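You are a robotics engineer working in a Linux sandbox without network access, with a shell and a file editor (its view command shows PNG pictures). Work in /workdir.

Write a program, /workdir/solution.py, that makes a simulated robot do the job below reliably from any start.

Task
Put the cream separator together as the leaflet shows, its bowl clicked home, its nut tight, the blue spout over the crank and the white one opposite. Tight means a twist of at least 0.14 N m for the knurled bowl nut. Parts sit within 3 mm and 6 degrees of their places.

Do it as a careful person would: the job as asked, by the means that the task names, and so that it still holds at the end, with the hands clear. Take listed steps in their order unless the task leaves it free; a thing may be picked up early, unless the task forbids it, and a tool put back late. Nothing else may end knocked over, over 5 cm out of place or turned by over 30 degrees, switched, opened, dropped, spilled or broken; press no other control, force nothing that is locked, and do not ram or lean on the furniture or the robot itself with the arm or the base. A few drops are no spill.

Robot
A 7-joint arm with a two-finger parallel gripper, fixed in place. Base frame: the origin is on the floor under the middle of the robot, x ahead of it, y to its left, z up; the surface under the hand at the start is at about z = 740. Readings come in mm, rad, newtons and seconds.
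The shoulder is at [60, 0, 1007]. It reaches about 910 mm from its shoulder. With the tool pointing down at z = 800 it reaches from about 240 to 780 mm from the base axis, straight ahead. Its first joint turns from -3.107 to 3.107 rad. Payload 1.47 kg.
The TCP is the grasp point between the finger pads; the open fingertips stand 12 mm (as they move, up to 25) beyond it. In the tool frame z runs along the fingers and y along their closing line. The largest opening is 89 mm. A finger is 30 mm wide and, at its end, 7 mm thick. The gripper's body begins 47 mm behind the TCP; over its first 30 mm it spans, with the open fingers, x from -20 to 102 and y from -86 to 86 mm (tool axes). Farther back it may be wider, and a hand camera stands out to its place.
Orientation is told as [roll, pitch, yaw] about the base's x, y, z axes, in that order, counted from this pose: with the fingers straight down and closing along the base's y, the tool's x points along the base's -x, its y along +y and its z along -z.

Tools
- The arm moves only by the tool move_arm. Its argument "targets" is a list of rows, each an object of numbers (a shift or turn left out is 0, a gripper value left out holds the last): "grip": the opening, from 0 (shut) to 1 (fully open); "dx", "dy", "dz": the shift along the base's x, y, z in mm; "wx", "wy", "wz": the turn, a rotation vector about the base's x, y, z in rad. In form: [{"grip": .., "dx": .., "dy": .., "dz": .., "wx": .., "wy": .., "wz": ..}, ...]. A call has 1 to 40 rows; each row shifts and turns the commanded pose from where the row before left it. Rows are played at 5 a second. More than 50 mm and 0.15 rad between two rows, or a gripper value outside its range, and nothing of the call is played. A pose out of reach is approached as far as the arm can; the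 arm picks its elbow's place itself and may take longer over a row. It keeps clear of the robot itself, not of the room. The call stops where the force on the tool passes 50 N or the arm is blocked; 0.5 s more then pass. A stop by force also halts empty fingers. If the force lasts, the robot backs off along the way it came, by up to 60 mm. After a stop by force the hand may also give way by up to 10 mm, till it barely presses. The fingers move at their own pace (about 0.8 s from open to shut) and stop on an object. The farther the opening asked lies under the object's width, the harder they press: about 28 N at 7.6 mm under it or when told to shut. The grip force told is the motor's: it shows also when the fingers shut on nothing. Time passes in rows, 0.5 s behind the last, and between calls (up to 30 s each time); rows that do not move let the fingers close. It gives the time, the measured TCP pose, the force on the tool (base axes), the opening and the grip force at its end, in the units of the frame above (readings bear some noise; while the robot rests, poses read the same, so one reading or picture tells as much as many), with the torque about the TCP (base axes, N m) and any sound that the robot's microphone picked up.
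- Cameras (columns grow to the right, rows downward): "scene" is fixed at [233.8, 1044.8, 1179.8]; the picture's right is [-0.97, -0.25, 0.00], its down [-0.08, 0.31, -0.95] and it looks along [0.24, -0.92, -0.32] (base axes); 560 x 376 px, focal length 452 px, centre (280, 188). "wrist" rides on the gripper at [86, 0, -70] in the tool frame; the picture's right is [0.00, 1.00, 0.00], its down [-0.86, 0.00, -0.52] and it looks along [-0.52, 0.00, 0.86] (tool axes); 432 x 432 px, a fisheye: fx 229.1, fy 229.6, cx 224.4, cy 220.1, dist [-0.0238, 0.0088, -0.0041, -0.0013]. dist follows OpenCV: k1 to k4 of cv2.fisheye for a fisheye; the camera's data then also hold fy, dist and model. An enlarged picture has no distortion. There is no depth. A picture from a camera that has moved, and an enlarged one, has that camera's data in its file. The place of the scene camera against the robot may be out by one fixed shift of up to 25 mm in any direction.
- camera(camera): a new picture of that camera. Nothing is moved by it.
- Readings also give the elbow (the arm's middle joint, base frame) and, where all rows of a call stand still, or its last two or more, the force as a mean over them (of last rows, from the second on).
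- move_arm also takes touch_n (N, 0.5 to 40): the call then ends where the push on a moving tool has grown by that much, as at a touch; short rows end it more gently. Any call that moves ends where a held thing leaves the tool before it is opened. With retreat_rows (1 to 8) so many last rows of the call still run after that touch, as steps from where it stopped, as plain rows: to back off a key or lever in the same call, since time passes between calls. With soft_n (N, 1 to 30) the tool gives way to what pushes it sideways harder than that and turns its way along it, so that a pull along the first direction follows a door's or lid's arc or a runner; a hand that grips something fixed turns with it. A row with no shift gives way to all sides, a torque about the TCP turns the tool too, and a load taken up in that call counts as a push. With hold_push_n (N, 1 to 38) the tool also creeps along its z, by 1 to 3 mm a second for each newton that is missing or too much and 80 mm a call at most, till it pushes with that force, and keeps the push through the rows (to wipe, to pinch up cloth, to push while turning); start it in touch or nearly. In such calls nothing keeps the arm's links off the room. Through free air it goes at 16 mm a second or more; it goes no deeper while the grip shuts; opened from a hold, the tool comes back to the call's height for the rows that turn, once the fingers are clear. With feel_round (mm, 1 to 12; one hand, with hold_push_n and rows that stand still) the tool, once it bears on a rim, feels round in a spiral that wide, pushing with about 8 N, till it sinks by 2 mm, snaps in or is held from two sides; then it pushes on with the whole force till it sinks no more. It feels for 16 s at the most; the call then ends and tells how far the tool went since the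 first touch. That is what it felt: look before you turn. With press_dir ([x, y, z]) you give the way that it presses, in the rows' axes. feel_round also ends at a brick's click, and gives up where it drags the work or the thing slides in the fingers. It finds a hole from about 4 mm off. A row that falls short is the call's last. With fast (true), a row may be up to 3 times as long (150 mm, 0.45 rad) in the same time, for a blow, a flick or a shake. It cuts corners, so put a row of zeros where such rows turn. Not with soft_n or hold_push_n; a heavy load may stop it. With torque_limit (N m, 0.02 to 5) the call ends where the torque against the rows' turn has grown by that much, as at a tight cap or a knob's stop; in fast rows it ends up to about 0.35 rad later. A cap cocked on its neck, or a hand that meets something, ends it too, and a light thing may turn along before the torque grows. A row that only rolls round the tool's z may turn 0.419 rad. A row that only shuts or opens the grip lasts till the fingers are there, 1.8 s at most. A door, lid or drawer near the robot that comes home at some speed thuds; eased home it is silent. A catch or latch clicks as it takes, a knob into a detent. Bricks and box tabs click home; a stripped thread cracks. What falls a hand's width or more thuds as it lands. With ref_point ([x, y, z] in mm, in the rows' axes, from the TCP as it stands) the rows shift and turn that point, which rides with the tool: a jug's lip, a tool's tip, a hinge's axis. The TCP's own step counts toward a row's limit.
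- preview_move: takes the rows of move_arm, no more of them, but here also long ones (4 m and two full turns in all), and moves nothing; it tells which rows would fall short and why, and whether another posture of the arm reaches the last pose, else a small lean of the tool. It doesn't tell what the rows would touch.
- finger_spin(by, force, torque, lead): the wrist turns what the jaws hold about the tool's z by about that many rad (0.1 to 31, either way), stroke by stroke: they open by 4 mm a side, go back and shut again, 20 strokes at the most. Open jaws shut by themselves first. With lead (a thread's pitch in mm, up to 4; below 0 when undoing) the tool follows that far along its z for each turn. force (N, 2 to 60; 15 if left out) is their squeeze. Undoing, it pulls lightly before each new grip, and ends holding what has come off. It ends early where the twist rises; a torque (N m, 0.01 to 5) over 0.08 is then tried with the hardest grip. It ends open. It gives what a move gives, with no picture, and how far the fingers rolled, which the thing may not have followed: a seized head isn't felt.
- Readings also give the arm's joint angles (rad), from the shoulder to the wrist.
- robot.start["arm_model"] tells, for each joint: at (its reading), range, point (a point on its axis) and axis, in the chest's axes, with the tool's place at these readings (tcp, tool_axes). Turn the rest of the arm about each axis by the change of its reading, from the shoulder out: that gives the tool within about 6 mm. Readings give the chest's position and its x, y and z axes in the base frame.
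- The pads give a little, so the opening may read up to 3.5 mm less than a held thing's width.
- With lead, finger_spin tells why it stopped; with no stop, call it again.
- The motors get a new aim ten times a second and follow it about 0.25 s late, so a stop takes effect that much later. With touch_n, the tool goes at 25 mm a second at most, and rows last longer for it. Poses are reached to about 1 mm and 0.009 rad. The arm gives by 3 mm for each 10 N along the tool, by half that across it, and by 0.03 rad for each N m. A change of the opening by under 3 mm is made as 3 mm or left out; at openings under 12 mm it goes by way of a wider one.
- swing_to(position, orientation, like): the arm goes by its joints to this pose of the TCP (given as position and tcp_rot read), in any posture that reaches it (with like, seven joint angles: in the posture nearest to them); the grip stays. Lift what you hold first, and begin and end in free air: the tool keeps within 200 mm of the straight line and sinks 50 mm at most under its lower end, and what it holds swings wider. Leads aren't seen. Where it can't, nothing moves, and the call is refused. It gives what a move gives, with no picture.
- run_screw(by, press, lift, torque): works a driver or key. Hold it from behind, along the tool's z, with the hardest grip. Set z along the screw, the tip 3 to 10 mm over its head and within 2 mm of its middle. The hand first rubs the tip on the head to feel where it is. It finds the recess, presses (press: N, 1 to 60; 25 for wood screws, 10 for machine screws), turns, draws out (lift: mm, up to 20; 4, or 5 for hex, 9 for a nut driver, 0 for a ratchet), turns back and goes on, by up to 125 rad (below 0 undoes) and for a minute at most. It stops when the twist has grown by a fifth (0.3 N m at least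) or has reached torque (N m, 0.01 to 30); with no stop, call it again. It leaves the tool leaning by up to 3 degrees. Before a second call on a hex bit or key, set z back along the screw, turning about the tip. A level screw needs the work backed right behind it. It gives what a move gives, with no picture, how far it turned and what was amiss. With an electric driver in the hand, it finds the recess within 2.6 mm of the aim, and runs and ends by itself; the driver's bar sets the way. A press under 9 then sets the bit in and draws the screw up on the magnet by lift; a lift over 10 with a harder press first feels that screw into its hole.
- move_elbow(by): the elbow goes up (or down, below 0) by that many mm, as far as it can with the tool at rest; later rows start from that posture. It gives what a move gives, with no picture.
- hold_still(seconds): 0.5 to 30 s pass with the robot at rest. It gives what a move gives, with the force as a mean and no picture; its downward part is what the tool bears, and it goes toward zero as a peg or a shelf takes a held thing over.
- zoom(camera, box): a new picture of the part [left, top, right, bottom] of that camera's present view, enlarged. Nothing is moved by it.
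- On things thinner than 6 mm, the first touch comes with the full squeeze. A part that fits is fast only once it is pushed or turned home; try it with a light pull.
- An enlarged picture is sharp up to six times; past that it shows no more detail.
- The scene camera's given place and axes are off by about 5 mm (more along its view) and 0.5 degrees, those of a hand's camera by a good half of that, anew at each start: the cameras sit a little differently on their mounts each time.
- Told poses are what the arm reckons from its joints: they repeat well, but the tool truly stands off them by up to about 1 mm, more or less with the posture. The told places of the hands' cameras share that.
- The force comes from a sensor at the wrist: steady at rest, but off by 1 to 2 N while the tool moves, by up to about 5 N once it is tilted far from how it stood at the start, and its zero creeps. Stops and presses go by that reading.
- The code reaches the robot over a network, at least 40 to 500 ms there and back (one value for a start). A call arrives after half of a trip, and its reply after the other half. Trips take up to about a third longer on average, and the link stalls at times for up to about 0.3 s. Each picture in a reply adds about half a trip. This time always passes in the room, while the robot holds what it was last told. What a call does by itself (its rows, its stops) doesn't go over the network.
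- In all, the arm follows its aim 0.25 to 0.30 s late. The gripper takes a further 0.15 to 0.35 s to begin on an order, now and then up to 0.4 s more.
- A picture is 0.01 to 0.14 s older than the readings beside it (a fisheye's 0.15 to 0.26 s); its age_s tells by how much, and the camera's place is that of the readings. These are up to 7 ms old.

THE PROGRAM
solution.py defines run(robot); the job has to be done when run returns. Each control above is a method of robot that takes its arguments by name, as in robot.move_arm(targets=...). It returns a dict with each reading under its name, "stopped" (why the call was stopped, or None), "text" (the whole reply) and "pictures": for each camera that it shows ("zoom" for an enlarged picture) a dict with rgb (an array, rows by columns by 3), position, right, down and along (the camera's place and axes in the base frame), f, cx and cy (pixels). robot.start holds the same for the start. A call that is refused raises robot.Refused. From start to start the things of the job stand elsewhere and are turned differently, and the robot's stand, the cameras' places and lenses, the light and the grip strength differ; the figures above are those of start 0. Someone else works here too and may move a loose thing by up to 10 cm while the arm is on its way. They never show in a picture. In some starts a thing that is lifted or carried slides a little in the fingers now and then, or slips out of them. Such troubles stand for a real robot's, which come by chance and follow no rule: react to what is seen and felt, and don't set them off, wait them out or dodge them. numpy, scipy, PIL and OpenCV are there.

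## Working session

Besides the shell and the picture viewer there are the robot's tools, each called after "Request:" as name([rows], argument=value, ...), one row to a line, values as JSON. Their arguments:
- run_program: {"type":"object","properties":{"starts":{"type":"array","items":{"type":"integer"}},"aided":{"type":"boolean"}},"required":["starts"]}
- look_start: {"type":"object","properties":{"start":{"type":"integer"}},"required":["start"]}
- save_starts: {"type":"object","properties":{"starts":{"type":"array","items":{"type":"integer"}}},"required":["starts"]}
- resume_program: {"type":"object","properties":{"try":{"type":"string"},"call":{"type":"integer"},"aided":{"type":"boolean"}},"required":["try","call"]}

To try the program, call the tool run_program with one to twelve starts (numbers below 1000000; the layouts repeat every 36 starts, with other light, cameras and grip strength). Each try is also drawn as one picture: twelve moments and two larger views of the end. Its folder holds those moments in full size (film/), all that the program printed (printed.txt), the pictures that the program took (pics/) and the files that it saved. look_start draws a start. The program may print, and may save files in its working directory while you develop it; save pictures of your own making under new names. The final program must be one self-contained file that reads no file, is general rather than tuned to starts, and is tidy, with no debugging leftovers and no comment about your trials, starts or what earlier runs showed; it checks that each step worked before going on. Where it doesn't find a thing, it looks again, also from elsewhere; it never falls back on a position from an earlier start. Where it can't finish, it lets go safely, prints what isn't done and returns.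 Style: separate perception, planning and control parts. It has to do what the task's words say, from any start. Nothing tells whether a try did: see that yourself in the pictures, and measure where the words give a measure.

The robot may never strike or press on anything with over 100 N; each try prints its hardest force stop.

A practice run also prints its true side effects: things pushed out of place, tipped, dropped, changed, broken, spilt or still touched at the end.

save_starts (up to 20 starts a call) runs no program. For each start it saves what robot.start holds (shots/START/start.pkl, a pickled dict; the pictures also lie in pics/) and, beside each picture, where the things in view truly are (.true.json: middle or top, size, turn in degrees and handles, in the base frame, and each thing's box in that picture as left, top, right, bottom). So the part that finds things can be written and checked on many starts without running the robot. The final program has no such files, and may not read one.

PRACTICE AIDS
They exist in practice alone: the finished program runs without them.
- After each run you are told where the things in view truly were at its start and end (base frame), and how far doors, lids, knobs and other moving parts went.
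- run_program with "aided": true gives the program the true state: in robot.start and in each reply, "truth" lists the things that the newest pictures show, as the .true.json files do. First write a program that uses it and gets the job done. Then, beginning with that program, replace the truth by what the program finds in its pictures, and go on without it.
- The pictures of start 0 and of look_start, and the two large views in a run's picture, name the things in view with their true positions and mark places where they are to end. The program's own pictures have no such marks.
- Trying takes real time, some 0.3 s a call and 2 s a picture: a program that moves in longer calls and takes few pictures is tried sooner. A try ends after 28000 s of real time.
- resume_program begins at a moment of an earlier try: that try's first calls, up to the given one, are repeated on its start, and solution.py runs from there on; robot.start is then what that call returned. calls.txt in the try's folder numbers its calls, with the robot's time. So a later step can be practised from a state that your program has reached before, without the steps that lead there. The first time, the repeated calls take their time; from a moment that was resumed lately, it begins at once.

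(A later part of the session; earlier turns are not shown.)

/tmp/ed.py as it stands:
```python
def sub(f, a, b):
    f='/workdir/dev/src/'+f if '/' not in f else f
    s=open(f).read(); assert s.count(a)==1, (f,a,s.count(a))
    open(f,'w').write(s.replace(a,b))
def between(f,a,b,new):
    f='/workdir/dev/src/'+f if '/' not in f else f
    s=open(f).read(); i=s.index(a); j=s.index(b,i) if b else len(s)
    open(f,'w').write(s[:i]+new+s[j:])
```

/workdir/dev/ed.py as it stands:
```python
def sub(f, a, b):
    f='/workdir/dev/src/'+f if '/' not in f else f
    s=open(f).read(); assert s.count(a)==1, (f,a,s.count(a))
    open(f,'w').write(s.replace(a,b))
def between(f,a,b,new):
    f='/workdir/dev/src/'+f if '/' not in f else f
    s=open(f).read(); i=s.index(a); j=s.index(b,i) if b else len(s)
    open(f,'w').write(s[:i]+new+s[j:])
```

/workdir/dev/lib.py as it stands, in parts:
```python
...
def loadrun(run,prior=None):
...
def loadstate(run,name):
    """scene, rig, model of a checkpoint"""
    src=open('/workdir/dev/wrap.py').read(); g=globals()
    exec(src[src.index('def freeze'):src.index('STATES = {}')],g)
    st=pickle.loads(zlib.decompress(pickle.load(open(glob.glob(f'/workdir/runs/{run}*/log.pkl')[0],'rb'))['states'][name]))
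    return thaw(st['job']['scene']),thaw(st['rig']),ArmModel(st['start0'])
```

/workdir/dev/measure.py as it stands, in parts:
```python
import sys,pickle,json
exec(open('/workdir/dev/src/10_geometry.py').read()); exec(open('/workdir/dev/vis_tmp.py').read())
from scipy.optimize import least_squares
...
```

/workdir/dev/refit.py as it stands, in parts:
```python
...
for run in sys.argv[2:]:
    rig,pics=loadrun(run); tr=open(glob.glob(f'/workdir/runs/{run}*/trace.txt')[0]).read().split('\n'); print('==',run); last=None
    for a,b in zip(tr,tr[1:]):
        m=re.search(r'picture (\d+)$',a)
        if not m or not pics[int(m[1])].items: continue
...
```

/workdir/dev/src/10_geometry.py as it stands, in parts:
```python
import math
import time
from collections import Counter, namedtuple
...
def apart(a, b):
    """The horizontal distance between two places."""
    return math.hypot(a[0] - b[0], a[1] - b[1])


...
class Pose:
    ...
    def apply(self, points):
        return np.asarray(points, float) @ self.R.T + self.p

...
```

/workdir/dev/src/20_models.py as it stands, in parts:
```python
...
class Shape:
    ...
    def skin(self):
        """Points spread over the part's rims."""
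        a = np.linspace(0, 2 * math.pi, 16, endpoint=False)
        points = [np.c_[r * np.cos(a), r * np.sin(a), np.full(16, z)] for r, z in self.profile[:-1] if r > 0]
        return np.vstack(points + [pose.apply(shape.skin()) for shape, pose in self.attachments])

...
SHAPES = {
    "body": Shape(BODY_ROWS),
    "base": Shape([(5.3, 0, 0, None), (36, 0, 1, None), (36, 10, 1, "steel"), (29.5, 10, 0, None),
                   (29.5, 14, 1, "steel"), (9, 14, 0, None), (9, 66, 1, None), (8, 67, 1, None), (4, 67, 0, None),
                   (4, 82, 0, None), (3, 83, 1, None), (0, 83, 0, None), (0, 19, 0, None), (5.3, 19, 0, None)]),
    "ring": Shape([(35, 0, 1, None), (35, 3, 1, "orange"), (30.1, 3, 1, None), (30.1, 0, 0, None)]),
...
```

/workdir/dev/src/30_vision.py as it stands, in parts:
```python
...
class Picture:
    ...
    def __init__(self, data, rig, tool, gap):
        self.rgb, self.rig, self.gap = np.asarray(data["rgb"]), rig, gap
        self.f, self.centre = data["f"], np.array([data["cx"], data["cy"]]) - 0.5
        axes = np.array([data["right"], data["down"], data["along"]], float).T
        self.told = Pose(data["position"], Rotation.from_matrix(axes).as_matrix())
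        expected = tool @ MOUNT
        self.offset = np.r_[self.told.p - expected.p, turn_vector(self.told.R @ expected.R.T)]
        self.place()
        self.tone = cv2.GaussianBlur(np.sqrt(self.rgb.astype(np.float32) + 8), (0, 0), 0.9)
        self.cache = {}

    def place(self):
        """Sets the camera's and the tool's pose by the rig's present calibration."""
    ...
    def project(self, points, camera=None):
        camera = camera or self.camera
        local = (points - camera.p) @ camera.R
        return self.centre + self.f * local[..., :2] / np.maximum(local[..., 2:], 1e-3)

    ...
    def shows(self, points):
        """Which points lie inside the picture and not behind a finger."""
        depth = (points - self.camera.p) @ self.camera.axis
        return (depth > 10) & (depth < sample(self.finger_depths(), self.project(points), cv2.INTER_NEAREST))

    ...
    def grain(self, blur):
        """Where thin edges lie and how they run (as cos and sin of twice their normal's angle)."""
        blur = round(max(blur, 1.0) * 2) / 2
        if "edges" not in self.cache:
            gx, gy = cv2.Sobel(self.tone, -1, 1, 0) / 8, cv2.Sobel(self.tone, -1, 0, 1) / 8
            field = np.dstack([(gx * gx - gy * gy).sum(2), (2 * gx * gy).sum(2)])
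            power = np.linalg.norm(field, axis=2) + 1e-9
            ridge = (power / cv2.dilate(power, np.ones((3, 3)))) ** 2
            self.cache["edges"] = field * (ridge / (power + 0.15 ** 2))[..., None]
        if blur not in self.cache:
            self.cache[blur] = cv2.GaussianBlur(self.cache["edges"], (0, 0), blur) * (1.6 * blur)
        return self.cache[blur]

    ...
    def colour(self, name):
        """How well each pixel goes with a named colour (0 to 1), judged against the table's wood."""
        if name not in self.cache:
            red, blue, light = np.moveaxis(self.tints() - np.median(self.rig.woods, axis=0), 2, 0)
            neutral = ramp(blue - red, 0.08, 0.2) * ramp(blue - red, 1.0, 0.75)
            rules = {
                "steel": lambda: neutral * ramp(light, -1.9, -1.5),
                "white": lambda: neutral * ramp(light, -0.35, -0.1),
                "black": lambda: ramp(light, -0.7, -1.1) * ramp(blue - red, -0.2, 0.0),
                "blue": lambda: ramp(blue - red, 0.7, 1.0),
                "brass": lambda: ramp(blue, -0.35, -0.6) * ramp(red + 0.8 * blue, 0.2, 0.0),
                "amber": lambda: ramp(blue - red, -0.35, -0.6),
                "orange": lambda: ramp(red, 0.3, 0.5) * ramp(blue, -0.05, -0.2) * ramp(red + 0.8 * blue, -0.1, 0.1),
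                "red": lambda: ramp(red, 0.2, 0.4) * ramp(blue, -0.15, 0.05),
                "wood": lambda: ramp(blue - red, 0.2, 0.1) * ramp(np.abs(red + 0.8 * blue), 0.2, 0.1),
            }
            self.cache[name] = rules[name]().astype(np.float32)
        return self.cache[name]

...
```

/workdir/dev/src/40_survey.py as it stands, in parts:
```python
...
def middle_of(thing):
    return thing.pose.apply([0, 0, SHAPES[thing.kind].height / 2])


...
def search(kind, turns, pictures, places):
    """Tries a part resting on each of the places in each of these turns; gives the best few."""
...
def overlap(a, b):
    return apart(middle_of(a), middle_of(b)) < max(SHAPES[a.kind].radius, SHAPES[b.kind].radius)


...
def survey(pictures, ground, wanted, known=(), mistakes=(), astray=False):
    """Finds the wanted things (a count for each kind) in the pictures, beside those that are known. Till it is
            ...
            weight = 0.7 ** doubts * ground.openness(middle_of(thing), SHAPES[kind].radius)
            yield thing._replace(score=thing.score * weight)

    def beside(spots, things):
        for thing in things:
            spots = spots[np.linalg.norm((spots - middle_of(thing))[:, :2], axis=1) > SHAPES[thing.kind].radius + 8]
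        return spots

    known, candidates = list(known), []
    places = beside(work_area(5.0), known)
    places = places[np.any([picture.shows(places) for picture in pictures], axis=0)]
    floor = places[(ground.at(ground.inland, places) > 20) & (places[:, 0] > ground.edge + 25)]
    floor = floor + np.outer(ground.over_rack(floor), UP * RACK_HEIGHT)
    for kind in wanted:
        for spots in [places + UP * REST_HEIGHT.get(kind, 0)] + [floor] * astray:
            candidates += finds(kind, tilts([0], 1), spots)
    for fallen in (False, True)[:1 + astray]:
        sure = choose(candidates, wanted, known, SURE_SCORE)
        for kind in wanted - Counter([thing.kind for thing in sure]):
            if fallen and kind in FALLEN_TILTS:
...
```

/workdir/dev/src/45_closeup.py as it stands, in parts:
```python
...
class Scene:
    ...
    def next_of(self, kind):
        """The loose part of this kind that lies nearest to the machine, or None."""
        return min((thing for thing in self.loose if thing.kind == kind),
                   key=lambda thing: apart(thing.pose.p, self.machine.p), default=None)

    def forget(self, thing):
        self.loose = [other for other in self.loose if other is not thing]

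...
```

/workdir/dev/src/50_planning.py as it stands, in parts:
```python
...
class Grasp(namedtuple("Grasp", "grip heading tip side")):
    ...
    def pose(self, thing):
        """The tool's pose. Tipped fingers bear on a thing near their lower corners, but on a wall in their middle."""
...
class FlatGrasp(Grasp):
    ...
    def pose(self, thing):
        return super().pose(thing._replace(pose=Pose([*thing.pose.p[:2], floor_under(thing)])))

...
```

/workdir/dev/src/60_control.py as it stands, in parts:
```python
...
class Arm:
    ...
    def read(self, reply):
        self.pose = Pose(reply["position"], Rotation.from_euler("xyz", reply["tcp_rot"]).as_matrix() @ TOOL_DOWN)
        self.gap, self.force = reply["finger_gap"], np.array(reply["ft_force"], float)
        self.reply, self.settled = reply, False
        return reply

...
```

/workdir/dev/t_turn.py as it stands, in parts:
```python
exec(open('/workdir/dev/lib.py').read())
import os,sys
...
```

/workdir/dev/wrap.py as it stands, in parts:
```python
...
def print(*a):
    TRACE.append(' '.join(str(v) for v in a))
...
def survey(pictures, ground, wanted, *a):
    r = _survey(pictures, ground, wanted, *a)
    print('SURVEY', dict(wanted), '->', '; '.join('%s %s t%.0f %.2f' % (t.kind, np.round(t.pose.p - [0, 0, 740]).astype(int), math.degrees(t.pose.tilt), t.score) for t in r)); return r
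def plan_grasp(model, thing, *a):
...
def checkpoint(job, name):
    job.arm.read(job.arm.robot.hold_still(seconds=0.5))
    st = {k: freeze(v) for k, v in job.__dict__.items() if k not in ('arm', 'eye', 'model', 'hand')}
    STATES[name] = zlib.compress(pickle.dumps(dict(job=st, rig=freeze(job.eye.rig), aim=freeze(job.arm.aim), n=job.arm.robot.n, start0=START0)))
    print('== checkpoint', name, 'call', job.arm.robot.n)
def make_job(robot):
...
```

View /tmp/m.png

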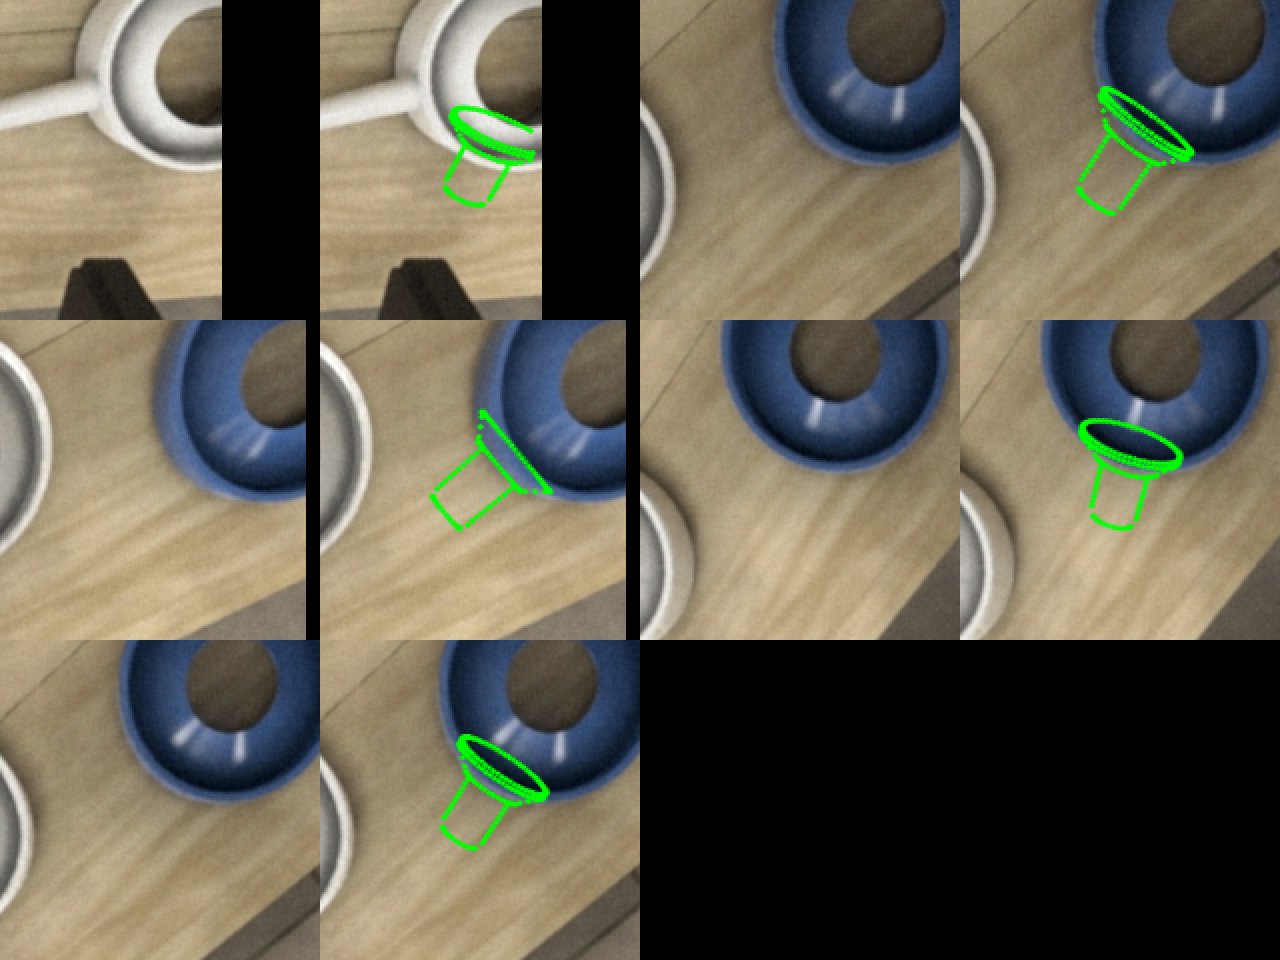

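```bash
cd /workdir; head -30 dev/src/10_geometry.py; cat > /tmp/p.py <<'EOF'
exec(open('/workdir/dev/ed.py').read())
sub('30_vision.py','''        self.cache = {}

''','''        self.cache, self.heeded = {}, np.ones(self.rgb.shape[:2], np.float32)

    def without(self, outlines):
        """A copy in which no edge or colour is heeded where it shows one of these things (each a set of points)."""
        other = copy.copy(self)
        other.cache, other.heeded = {}, self.heeded.copy()
        for points in outlines:
            if self.shows(points).any():
                hull = cv2.convexHull(np.int32(np.clip(self.project(points), -9999, 9999)))
                cv2.fillConvexPoly(other.heeded, hull, 0)
        other.heeded = cv2.erode(other.heeded, np.ones((5, 5)))
        return other

''')
sub('30_vision.py','''field * (ridge / (power + 0.15 ** 2))[..., None]''','''field * (self.heeded * ridge / (power + 0.15 ** 2))[..., None]''')
sub('30_vision.py','''rules[name]().astype(np.float32)''','''np.float32(self.heeded * rules[name]())''')
sub('40_survey.py','''    known, candidates = list(known), []
''','''    known, candidates = list(known), []
    outlines = [thing.pose.apply(SHAPES[thing.kind].skin()) for thing in known if astray]
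    pictures = [picture.without(outlines) for picture in pictures]
''')
sub('10_geometry.py','import math\n','import copy\nimport math\n')
EOF
python3 /tmp/p.py; grep -H -E "SURVEY" runs/04[2-9]*/trace.txt runs/05[0-5]*/trace.txt runs/056*/trace.txt runs/058*/trace.txt | grep -v "'body'" | grep -v "'ring': 1, 'carrier'" | sed 's/runs.//;s/.trace.txt//' | cut -c1-170
```

```text
import math
import time
from collections import Counter, namedtuple

import cv2
import numpy as np
from scipy.spatial.transform import Rotation

# ======================================================================== geometry
# Lengths are in mm, angles in rad, forces in N; places are in the robot's base frame.

UP = np.array([0.0, 0.0, 1.0])
TOOL_DOWN = np.diag([-1.0, 1.0, -1.0])


def turn(vector):
    return Rotation.from_rotvec(vector).as_matrix()


def turn_vector(matrix):
    return Rotation.from_matrix(matrix).as_rotvec()


def unit(v):
    return v / np.maximum(np.linalg.norm(v, axis=-1, keepdims=True), 1e-9)


def level(angle):
    """The horizontal unit vector of this bearing."""
    return np.array([math.cos(angle), math.sin(angle), 0.0])
048_start7:SURVEY {'ring': 1} -> ring [ 635 -101   12] t0 0.46
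048_start7:SURVEY {'ring': 1} -> ring [ 610 -280   12] t0 0.42
048_start7:SURVEY {'ring': 1} -> ring [ 635 -100   12] t0 0.44
048_start7:SURVEY {'ring': 1} -> ring [ 610 -280   12] t0 0.45
049_start7:SURVEY {'ring': 1} -> ring [ 636 -101    0] t0 0.78
049_start7:SURVEY {'ring': 1} -> ring [355 379   0] t0 0.60
050_start0:SURVEY {'base': 1} -> base [665  40   0] t0 0.37
050_start0:SURVEY {'disc': 1} -> disc [568 307  25] t0 0.41
050_start0:SURVEY {'disc': 1} -> disc [484 311  25] t0 0.40
050_start0:SURVEY {'nut': 1} -> nut [798 289   0] t0 0.49
050_start0:SURVEY {'white spout': 1} -> 
050_start0:SURVEY {'white spout': 1} -> 
050_start0:SURVEY {'white spout': 1} -> 
050_start2:SURVEY {'disc': 1} -> disc [602 361  25] t0 0.39
050_start2:SURVEY {'disc': 1} -> disc [605 365  24] t25 0.19
050_start2:SURVEY {'disc': 1} -> disc [603 365  27] t27 0.19
050_start2:SURVEY {'disc': 1} -> disc [602 364  27] t34 0.25
050_start2:SURVEY {'top disc': 1} -> top disc [764 187  12] t26 0.36
050_start2:SURVEY {'top disc': 1} -> top disc [761 186  24] t179 0.41
050_start2:SURVEY {'top disc': 1} -> top disc [805 220  23] t117 0.33
050_start2:SURVEY {'top disc': 1} -> top disc [467 512   0] t0 0.55
050_start2:SURVEY {'top disc': 1} -> top disc [534 504   0] t0 0.53
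050_start3:SURVEY {'carrier': 1, 'disc': 1, 'plug': 1} -> disc [644 276  25] t0 0.35; plug [687  65  12] t0 0.34; carrier [356 155   0] t0 0.26
050_start3:SURVEY {'carrier': 1} -> carrier [368 396  25] t107 0.41
050_start3:SURVEY {'carrier': 1} -> carrier [308  72  23] t103 0.28
050_start3:SURVEY {'carrier': 1} -> carrier [345  64  24] t105 0.26
050_start3:SURVEY {'carrier': 1} -> carrier [358 336  26] t110 0.24
050_start3:SURVEY {'carrier': 1} -> carrier [328  38  24] t104 0.28
050_start3:SURVEY {'carrier': 1} -> carrier [ 344 -231   27] t113 0.27
050_start9:SURVEY {'disc': 1} -> disc [547 414  12] t0 0.28
050_start9:SURVEY {'disc': 1} -> disc [547 415  12] t0 0.29
050_start9:SURVEY {'disc': 1} -> disc [548 415  12] t0 0.28
050_start9:SURVEY {'disc': 1} -> disc [547 413  12] t0 0.28
050_start9:SURVEY {'disc': 1} -> disc [549 415  12] t0 0.29
050_start9:SURVEY {'disc': 1} -> disc [549 413  12] t0 0.29
050_start9:SURVEY {'disc': 1} -> disc [549 412  12] t0 0.28
052_start0:SURVEY {'ring': 1} -> ring [389 216   0] t0 0.49
052_start0:SURVEY {} -> 
052_start0:SURVEY {} -> 
052_start0:SURVEY {} -> 
052_start0:SURVEY {} -> 
052_start0:SURVEY {} -> 
052_start0:SURVEY {} -> 
052_start0:SURVEY {} -> 
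052_start0:SURVEY {} -> 
052_start10:SURVEY {'nut': 1} -> nut [429  36   0] t0 0.48
052_start3:SURVEY {'nut': 1, 'plug': 1} -> nut [814 131   0] t0 0.58; plug [673  49  12] t12 0.29
052_start3:SURVEY {} -> 
052_start3:SURVEY {} -> 
052_start3:SURVEY {} -> 
052_start3:SURVEY {} -> 
052_start3:SURVEY {} -> 
052_start3:SURVEY {} -> 
052_start3:SURVEY {} -> 
052_start3:SURVEY {} -> 
052_start3:SURVEY {} -> 
053_start3:SURVEY {} -> 
055_start0:SURVEY {'ring': 1} -> ring [388 217   0] t0 0.49
055_start0:SURVEY {'ring': 1} -> ring [393 216   0] t0 0.51
055_start0:SURVEY {'ring': 1} -> ring [396 208   0] t0 0.52
055_start0:SURVEY {'ring': 1} -> ring [370 255   0] t0 0.47
056_start0:SURVEY {'carrier': 1} -> carrier [661 371   0] t0 0.31
056_start16:SURVEY {'blue spout': 1} -> blue spout [ 481 -350    0] t0 0.65
058_start19:SURVEY {'carrier': 1, 'plug': 1} -> plug [655 191  14] t18 0.45; carrier [ 446 -252   24] t105 0.37
058_start38:SURVEY {'hood': 1} -> hood [478 358   0] t0 0.40
058_start39:SURVEY {} -> 
058_start42:SURVEY {'white spout': 1} -> white spout [ 382 -193    0] t0 0.58
```

```bash
cd /workdir; cat > dev/t_astray2.py <<'EOF'
"""redo all astray surveys of some runs; prints the best candidates"""
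exec(open('/workdir/dev/lib.py').read())
import sys,re
_choose=choose; LAST=[]
def choose(c,w,k,least):
    LAST[:]=[t for t in c if not any(overlap(t,o) for o in k)]; return _choose(c,w,k,least)
for arg in sys.argv[1:]:
    run,_,base=arg.partition('@'); rig,pics=loadrun(run); ck=None; cur=[]; kind=None; seenk=Counter()
    if base: brun,ck=base.split(':'); 
    src=brun if base else run
    for l in open(glob.glob(f'/workdir/runs/{run}*/trace.txt')[0]):
        if l.startswith('== checkpoint'): ck=l.split()[2]; src=run
        m=re.search(r'picture (\d+)$',l.strip())
        if m: cur.append(int(m[1]))
        elif l.startswith('! LOST'): kind=l[7:l.index('[')].strip(); cur=[]
        elif l[:4] in('SEE ','HELD','ON ','! OF','! SL','GRAS'): cur=[]
        elif l.startswith('SURVEY') and ck and kind and kind in l:
            seenk[kind]+=1
            if seenk[kind]>4: continue
            scene,_,_=loadstate(src,ck); scene.forget(scene.next_of(kind))
            if kind=='ring': scene.stand=None
            t0=time.time(); f=survey([pics[i] for i in cur],scene.ground,Counter([kind]),scene.loose+[scene.body]+scene.mounted,[],True)
            top=[]
            for t in sorted(LAST,key=lambda t:-t.score):
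                if all(apart(middle_of(t),middle_of(o))>25 for o in top) and len(top)<3: top.append(t)
            print(run,len(cur),'pics %.0fs'%(time.time()-t0),'WAS',l[l.rindex(kind+' ['):].strip()[:45] if kind+' [' in l else '-','NOW','; '.join('%s t%.0f %.2f'%((t.pose.p-[0,0,740]).astype(int),t.pose.tilt*57.3,t.score) for t in top),flush=True)
EOF
export OMP_NUM_THREADS=1; (python3 dev/t_astray2.py 050_start3 050_start2 056_start0 056_start16 > /tmp/o0 2>&1 & python3 dev/t_astray2.py 060_start19@058_start19:1 050_start0 052_start10 052_start3 058_start38 058_start42 052_start0 > /tmp/o1 2>&1; wait); cat /tmp/o0 /tmp/o1
```

```text
050_start3 2 pics 6s WAS carrier [356 155   0] t0 0.26 NOW [648 237  12] t0 0.22; [869  20  28] t118 0.19; [627   7  26] t114 0.19
050_start3 2 pics 3s WAS carrier [368 396  25] t107 0.41 NOW [602 -13  26] t113 0.17; [ 426 -113   25] t109 0.12; [424 184  25] t105 0.09
050_start3 2 pics 3s WAS carrier [308  72  23] t103 0.28 NOW [492 136  26] t114 0.27; [451  86  24] t109 0.15; [518 434  24] t104 0.09
050_start3 2 pics 4s WAS carrier [345  64  24] t105 0.26 NOW [ 505 -101   25] t112 0.24; [ 470 -130   26] t114 0.14; [ 432 -163   24] t105 0.11
050_start2 2 pics 1s WAS disc [602 361  25] t0 0.39 NOW [602 361  25] t0 0.39; [333 277  25] t0 0.11; [516 674   0] t0 0.09
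050_start2 2 pics 3s WAS disc [605 365  24] t25 0.19 NOW [604 365  24] t25 0.19; [515 668  11] t177 0.12; [333 276  25] t0 0.09
050_start2 14 pics 15s WAS disc [603 365  27] t27 0.19 NOW [603 364  26] t29 0.21; [ 838 -252   25] t0 0.14; [350 665  25] t0 0.13
050_start2 25 pics 28s WAS disc [602 364  27] t34 0.25 NOW [602 364  26] t34 0.25; [874 447  12] t174 0.12; [ 838 -252   25] t0 0.12
050_start2 2 pics 3s WAS top disc [764 187  12] t26 0.36 NOW [764 186  11] t26 0.35; [703 426  20] t14 0.07; [594 353  21] t21 0.07
050_start2 2 pics 3s WAS top disc [761 186  24] t179 0.41 NOW [763 183   9] t18 0.35; [619 422  20] t14 0.08; [616 351  19] t28 0.08
050_start2 2 pics 6s WAS top disc [805 220  23] t117 0.33 NOW [805 220  22] t117 0.33; [512 293  24] t112 0.10; [819 359  24] t117 0.09
050_start2 2 pics 1s WAS top disc [467 512   0] t0 0.55 NOW [467 512   0] t0 0.55; [579 219  12] t0 0.08; [429 262   0] t0 0.06
056_start0 2 pics 1s WAS carrier [661 371   0] t0 0.31 NOW [661 371   0] t0 0.30; [566 748   0] t0 0.10; [524 703   0] t0 0.08
056_start16 2 pics 2s WAS blue spout [ 481 -350    0] t0 0.65 NOW [ 481 -350    0] t0 0.65; [ 589 -346    0] t0 0.05; [ 549 -442    0] t0 0.04
060_start19 2 pics 5s WAS carrier [ 446 -252   23] t103 0.38 NOW [432 248  26] t117 0.30; [ 456 -162   20] t99 0.22; [427 239  28] t116 0.19
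060_start19 2 pics 4s WAS carrier [ 426 -375   24] t107 0.32 NOW [616 -32  25] t110 0.21; [ 615 -103   25] t111 0.16; [ 460 -172   24] t111 0.13
060_start19 2 pics 3s WAS carrier [ 457 -224   25] t107 0.33 NOW [ 504 -507   26] t110 0.24; [ 472 -123   25] t107 0.18; [ 520 -455   20] t102 0.18
060_start19 2 pics 4s WAS carrier [ 523 -265   25] t105 0.29 NOW [616 -52  26] t110 0.20; [ 477 -138   24] t110 0.18; [ 480 -160   21] t108 0.16
050_start0 2 pics 1s WAS base [665  40   0] t0 0.37 NOW [665  40   0] t0 0.37; [ 801 -148    0] t0 0.07; [802 -83   0] t0 0.06
050_start0 2 pics 1s WAS disc [568 307  25] t0 0.41 NOW [568 307  25] t0 0.40; [484 242  12] t0 0.07; [479  98   0] t0 0.05
050_start0 2 pics 1s WAS disc [484 311  25] t0 0.40 NOW [484 311  25] t0 0.40; [484 244  12] t0 0.07; [575 310  12] t0 0.06
050_start0 2 pics 1s WAS nut [798 289   0] t0 0.49 NOW [798 289   0] t0 0.50; [482 241   0] t0 0.13; [491 312  12] t0 0.09
050_start0 2 pics 2s WAS - NOW [526 -67  17] t15 0.04; [ 574 -295    0] t0 0.02; [ 309 -331   15] t17 0.02
050_start0 14 pics 17s WAS - NOW [ 810 -263    0] t0 0.08; [810  47   0] t0 0.07; [ 816 -155    0] t0 0.05
050_start0 25 pics 31s WAS - NOW [849 468   0] t0 0.08; [811  48   0] t0 0.06; [ 953 -362   15] t19 0.06
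052_start10 2 pics 0s WAS nut [429  36   0] t0 0.48 NOW [429  36   0] t0 0.48; [615 221  12] t0 0.08; [485 184   0] t0 0.08
052_start3 2 pics 1s WAS nut [814 131   0] t0 0.58; plug [673  49  12] NOW [814 131   0] t0 0.58; [607 270  12] t0 0.09; [691 139  12] t0 0.09
058_start38 2 pics 1s WAS hood [478 358   0] t0 0.40 NOW [478 358   0] t0 0.40; [570 230   0] t0 0.06; [582 295   0] t0 0.05
058_start42 2 pics 2s WAS white spout [ 382 -193    0] t0 0.58 NOW [ 382 -193    0] t0 0.58; [ 466 -254    0] t0 0.05; [ 468 -149    0] t0 0.04
052_start0 2 pics 0s WAS ring [389 216   0] t0 0.49 NOW [389 216   0] t0 0.49; [487  96   0] t0 0.07; [558  94   0] t0 0.06
```

```bash
cd /workdir; grep -H -E "^SEE .* tilt (9[0-9]|1[0-9][0-9]|8[0-9])" runs/0[3-6]*/trace.txt | sed 's/runs.//;s/.trace.txt//' | awk '$NF>0.55' | cut -c1-140; grep -H -E "SURVEY" runs/03[6-9]*/trace.txt runs/04[0-7]*/trace.txt runs/051*/trace.txt | grep -v "'body'" | grep -v "'ring': 1, 'carrier'" | sed 's/runs.//;s/.trace.txt//' | cut -c1-170
```

```text
050_start2:SEE top disc [760.2  186.28 765.88] tilt 179.7 yaw 0.0 moved [-0.36  0.65  1.52] share 0.91
050_start2:SEE top disc [760.12 186.24 765.35] tilt 179.7 yaw 0.0 moved [-0.08 -0.05 -0.53] share 0.91
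050_start2:SEE top disc [804.78 219.83 766.04] tilt 117.2 yaw -75.7 moved [-0.5  -0.33  3.21] share 0.77
050_start2:SEE top disc [804.68 219.95 765.92] tilt 116.9 yaw -75.4 moved [-0.1   0.13 -0.12] share 0.78
036_start1:SURVEY {'carrier': 1} -> carrier [ 712 -313    6] t17 0.22
040_start6:SURVEY {'carrier': 1} -> carrier [492  65   9] t19 0.24
041_start8:SURVEY {'base': 1} -> base [369 160   0] t0 0.41
041_start8:SURVEY {'blue spout': 1} -> blue spout [ 372 -391    0] t0 0.65
041_start8:SURVEY {} -> 
041_start9:SURVEY {'carrier': 1} -> carrier [798 452   0] t0 0.35
041_start9:SURVEY {'nut': 1} -> nut [399 513   0] t0 0.48
041_start9:SURVEY {} -> 
041_start9:SURVEY {} -> 
```

```bash
cd /workdir; cat > solution.py <<'EOF'
def run(robot):
    for k in range(3):
        r = robot.camera(camera="scene")
        print(r.get("time"), [(t["name"], t.get("centre"), t.get("yaw")) for t in r.get("truth", []) if "carrier" in t["name"]])
        robot.hold_still(seconds=1.0)
EOF
```

```text
(no output)
```

Request:
resume_program(try="058_start19", call=132, aided=true)

```text
start 19: the program ran to its end; ended at 220 s after 6 calls; force stops 0; side effects: sep carrier is still touched; picture: runs/061_start19/film.png
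truly, at the start (base frame, mm): bowl ring middle [432.0, 254.0, 753.0], turned -55.0 degrees; disc carrier middle [718.0, 230.0, 762.0], turned 158.0 degrees; separator disc middle [553.0, 445.0, 771.0], turned -90.0 degrees; separator disc middle [553.0, 375.0, 771.0], turned -90.0 degrees; separator disc middle [553.0, 305.0, 771.0], turned -90.0 degrees; separator disc middle [553.0, 235.0, 771.0], turned -90.0 degrees; separator disc middle [637.0, 445.0, 771.0], turned -90.0 degrees; separator disc middle [637.0, 375.0, 771.0], turned -90.0 degrees; separator disc middle [637.0, 305.0, 771.0], turned -90.0 degrees; top disc middle [637.0, 235.0, 777.0], turned -90.0 degrees; bowl hood middle [441.0, 433.0, 768.0], turned 47.0 degrees; skim milk spout middle [477.0, -219.0, 764.0], turned -79.0 degrees; cream spout middle [470.0, -432.0, 756.0], turned -19.0 degrees; float chamber middle [709.0, -117.0, 763.0], turned -121.0 degrees; milk float middle [728.0, 44.0, 750.0], turned -45.0 degrees; milk tank middle [693.0, -378.0, 784.0], turned 178.0 degrees
truly, at the end (base frame, mm): bowl ring middle [580.0, -1.0, 874.0], turned -89.0 degrees; disc carrier middle [580.0, 0.0, 1002.0], turned 153.0 degrees; separator disc middle [553.0, 445.0, 771.0], turned -90.0 degrees; separator disc middle [553.0, 375.0, 771.0], turned -90.0 degrees; separator disc middle [553.0, 305.0, 771.0], turned -90.0 degrees; separator disc middle [553.0, 235.0, 771.0], turned -90.0 degrees; separator disc middle [637.0, 445.0, 771.0], turned -90.0 degrees; separator disc middle [637.0, 375.0, 771.0], turned -90.0 degrees; separator disc middle [637.0, 305.0, 771.0], turned -90.0 degrees; top disc middle [637.0, 235.0, 777.0], turned -90.0 degrees; bowl hood middle [441.0, 433.0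, 768.0], turned 47.0 degrees; skim milk spout middle [477.0, -219.0, 764.0], turned -79.0 degrees; cream spout middle [470.0, -432.0, 756.0], turned -19.0 degrees; float chamber middle [709.0, -117.0, 763.0], turned -121.0 degrees; milk float middle [728.0, 44.0, 750.0], turned -45.0 degrees; milk tank middle [693.0, -378.0, 784.0], turned 178.0 degrees
None [('disc carrier', [580.0, 0.0, 1002.0], 153.0)]
None [('disc carrier', [580.0, 0.0, 1002.0], 153.0)]
None [('disc carrier', [580.0, 0.0, 1002.0], 153.0)]
```

```bash
cd /workdir; ls; wc -l dev/src/*.py
```

```text
dev
pics
runs
shots
solution.py
start0
  100 dev/src/10_geometry.py
  228 dev/src/20_models.py
  307 dev/src/30_vision.py
  210 dev/src/40_survey.py
  207 dev/src/45_closeup.py
  366 dev/src/50_planning.py
  117 dev/src/60_control.py
  247 dev/src/70_handling.py
  228 dev/src/80_job.py
 2010 total
```

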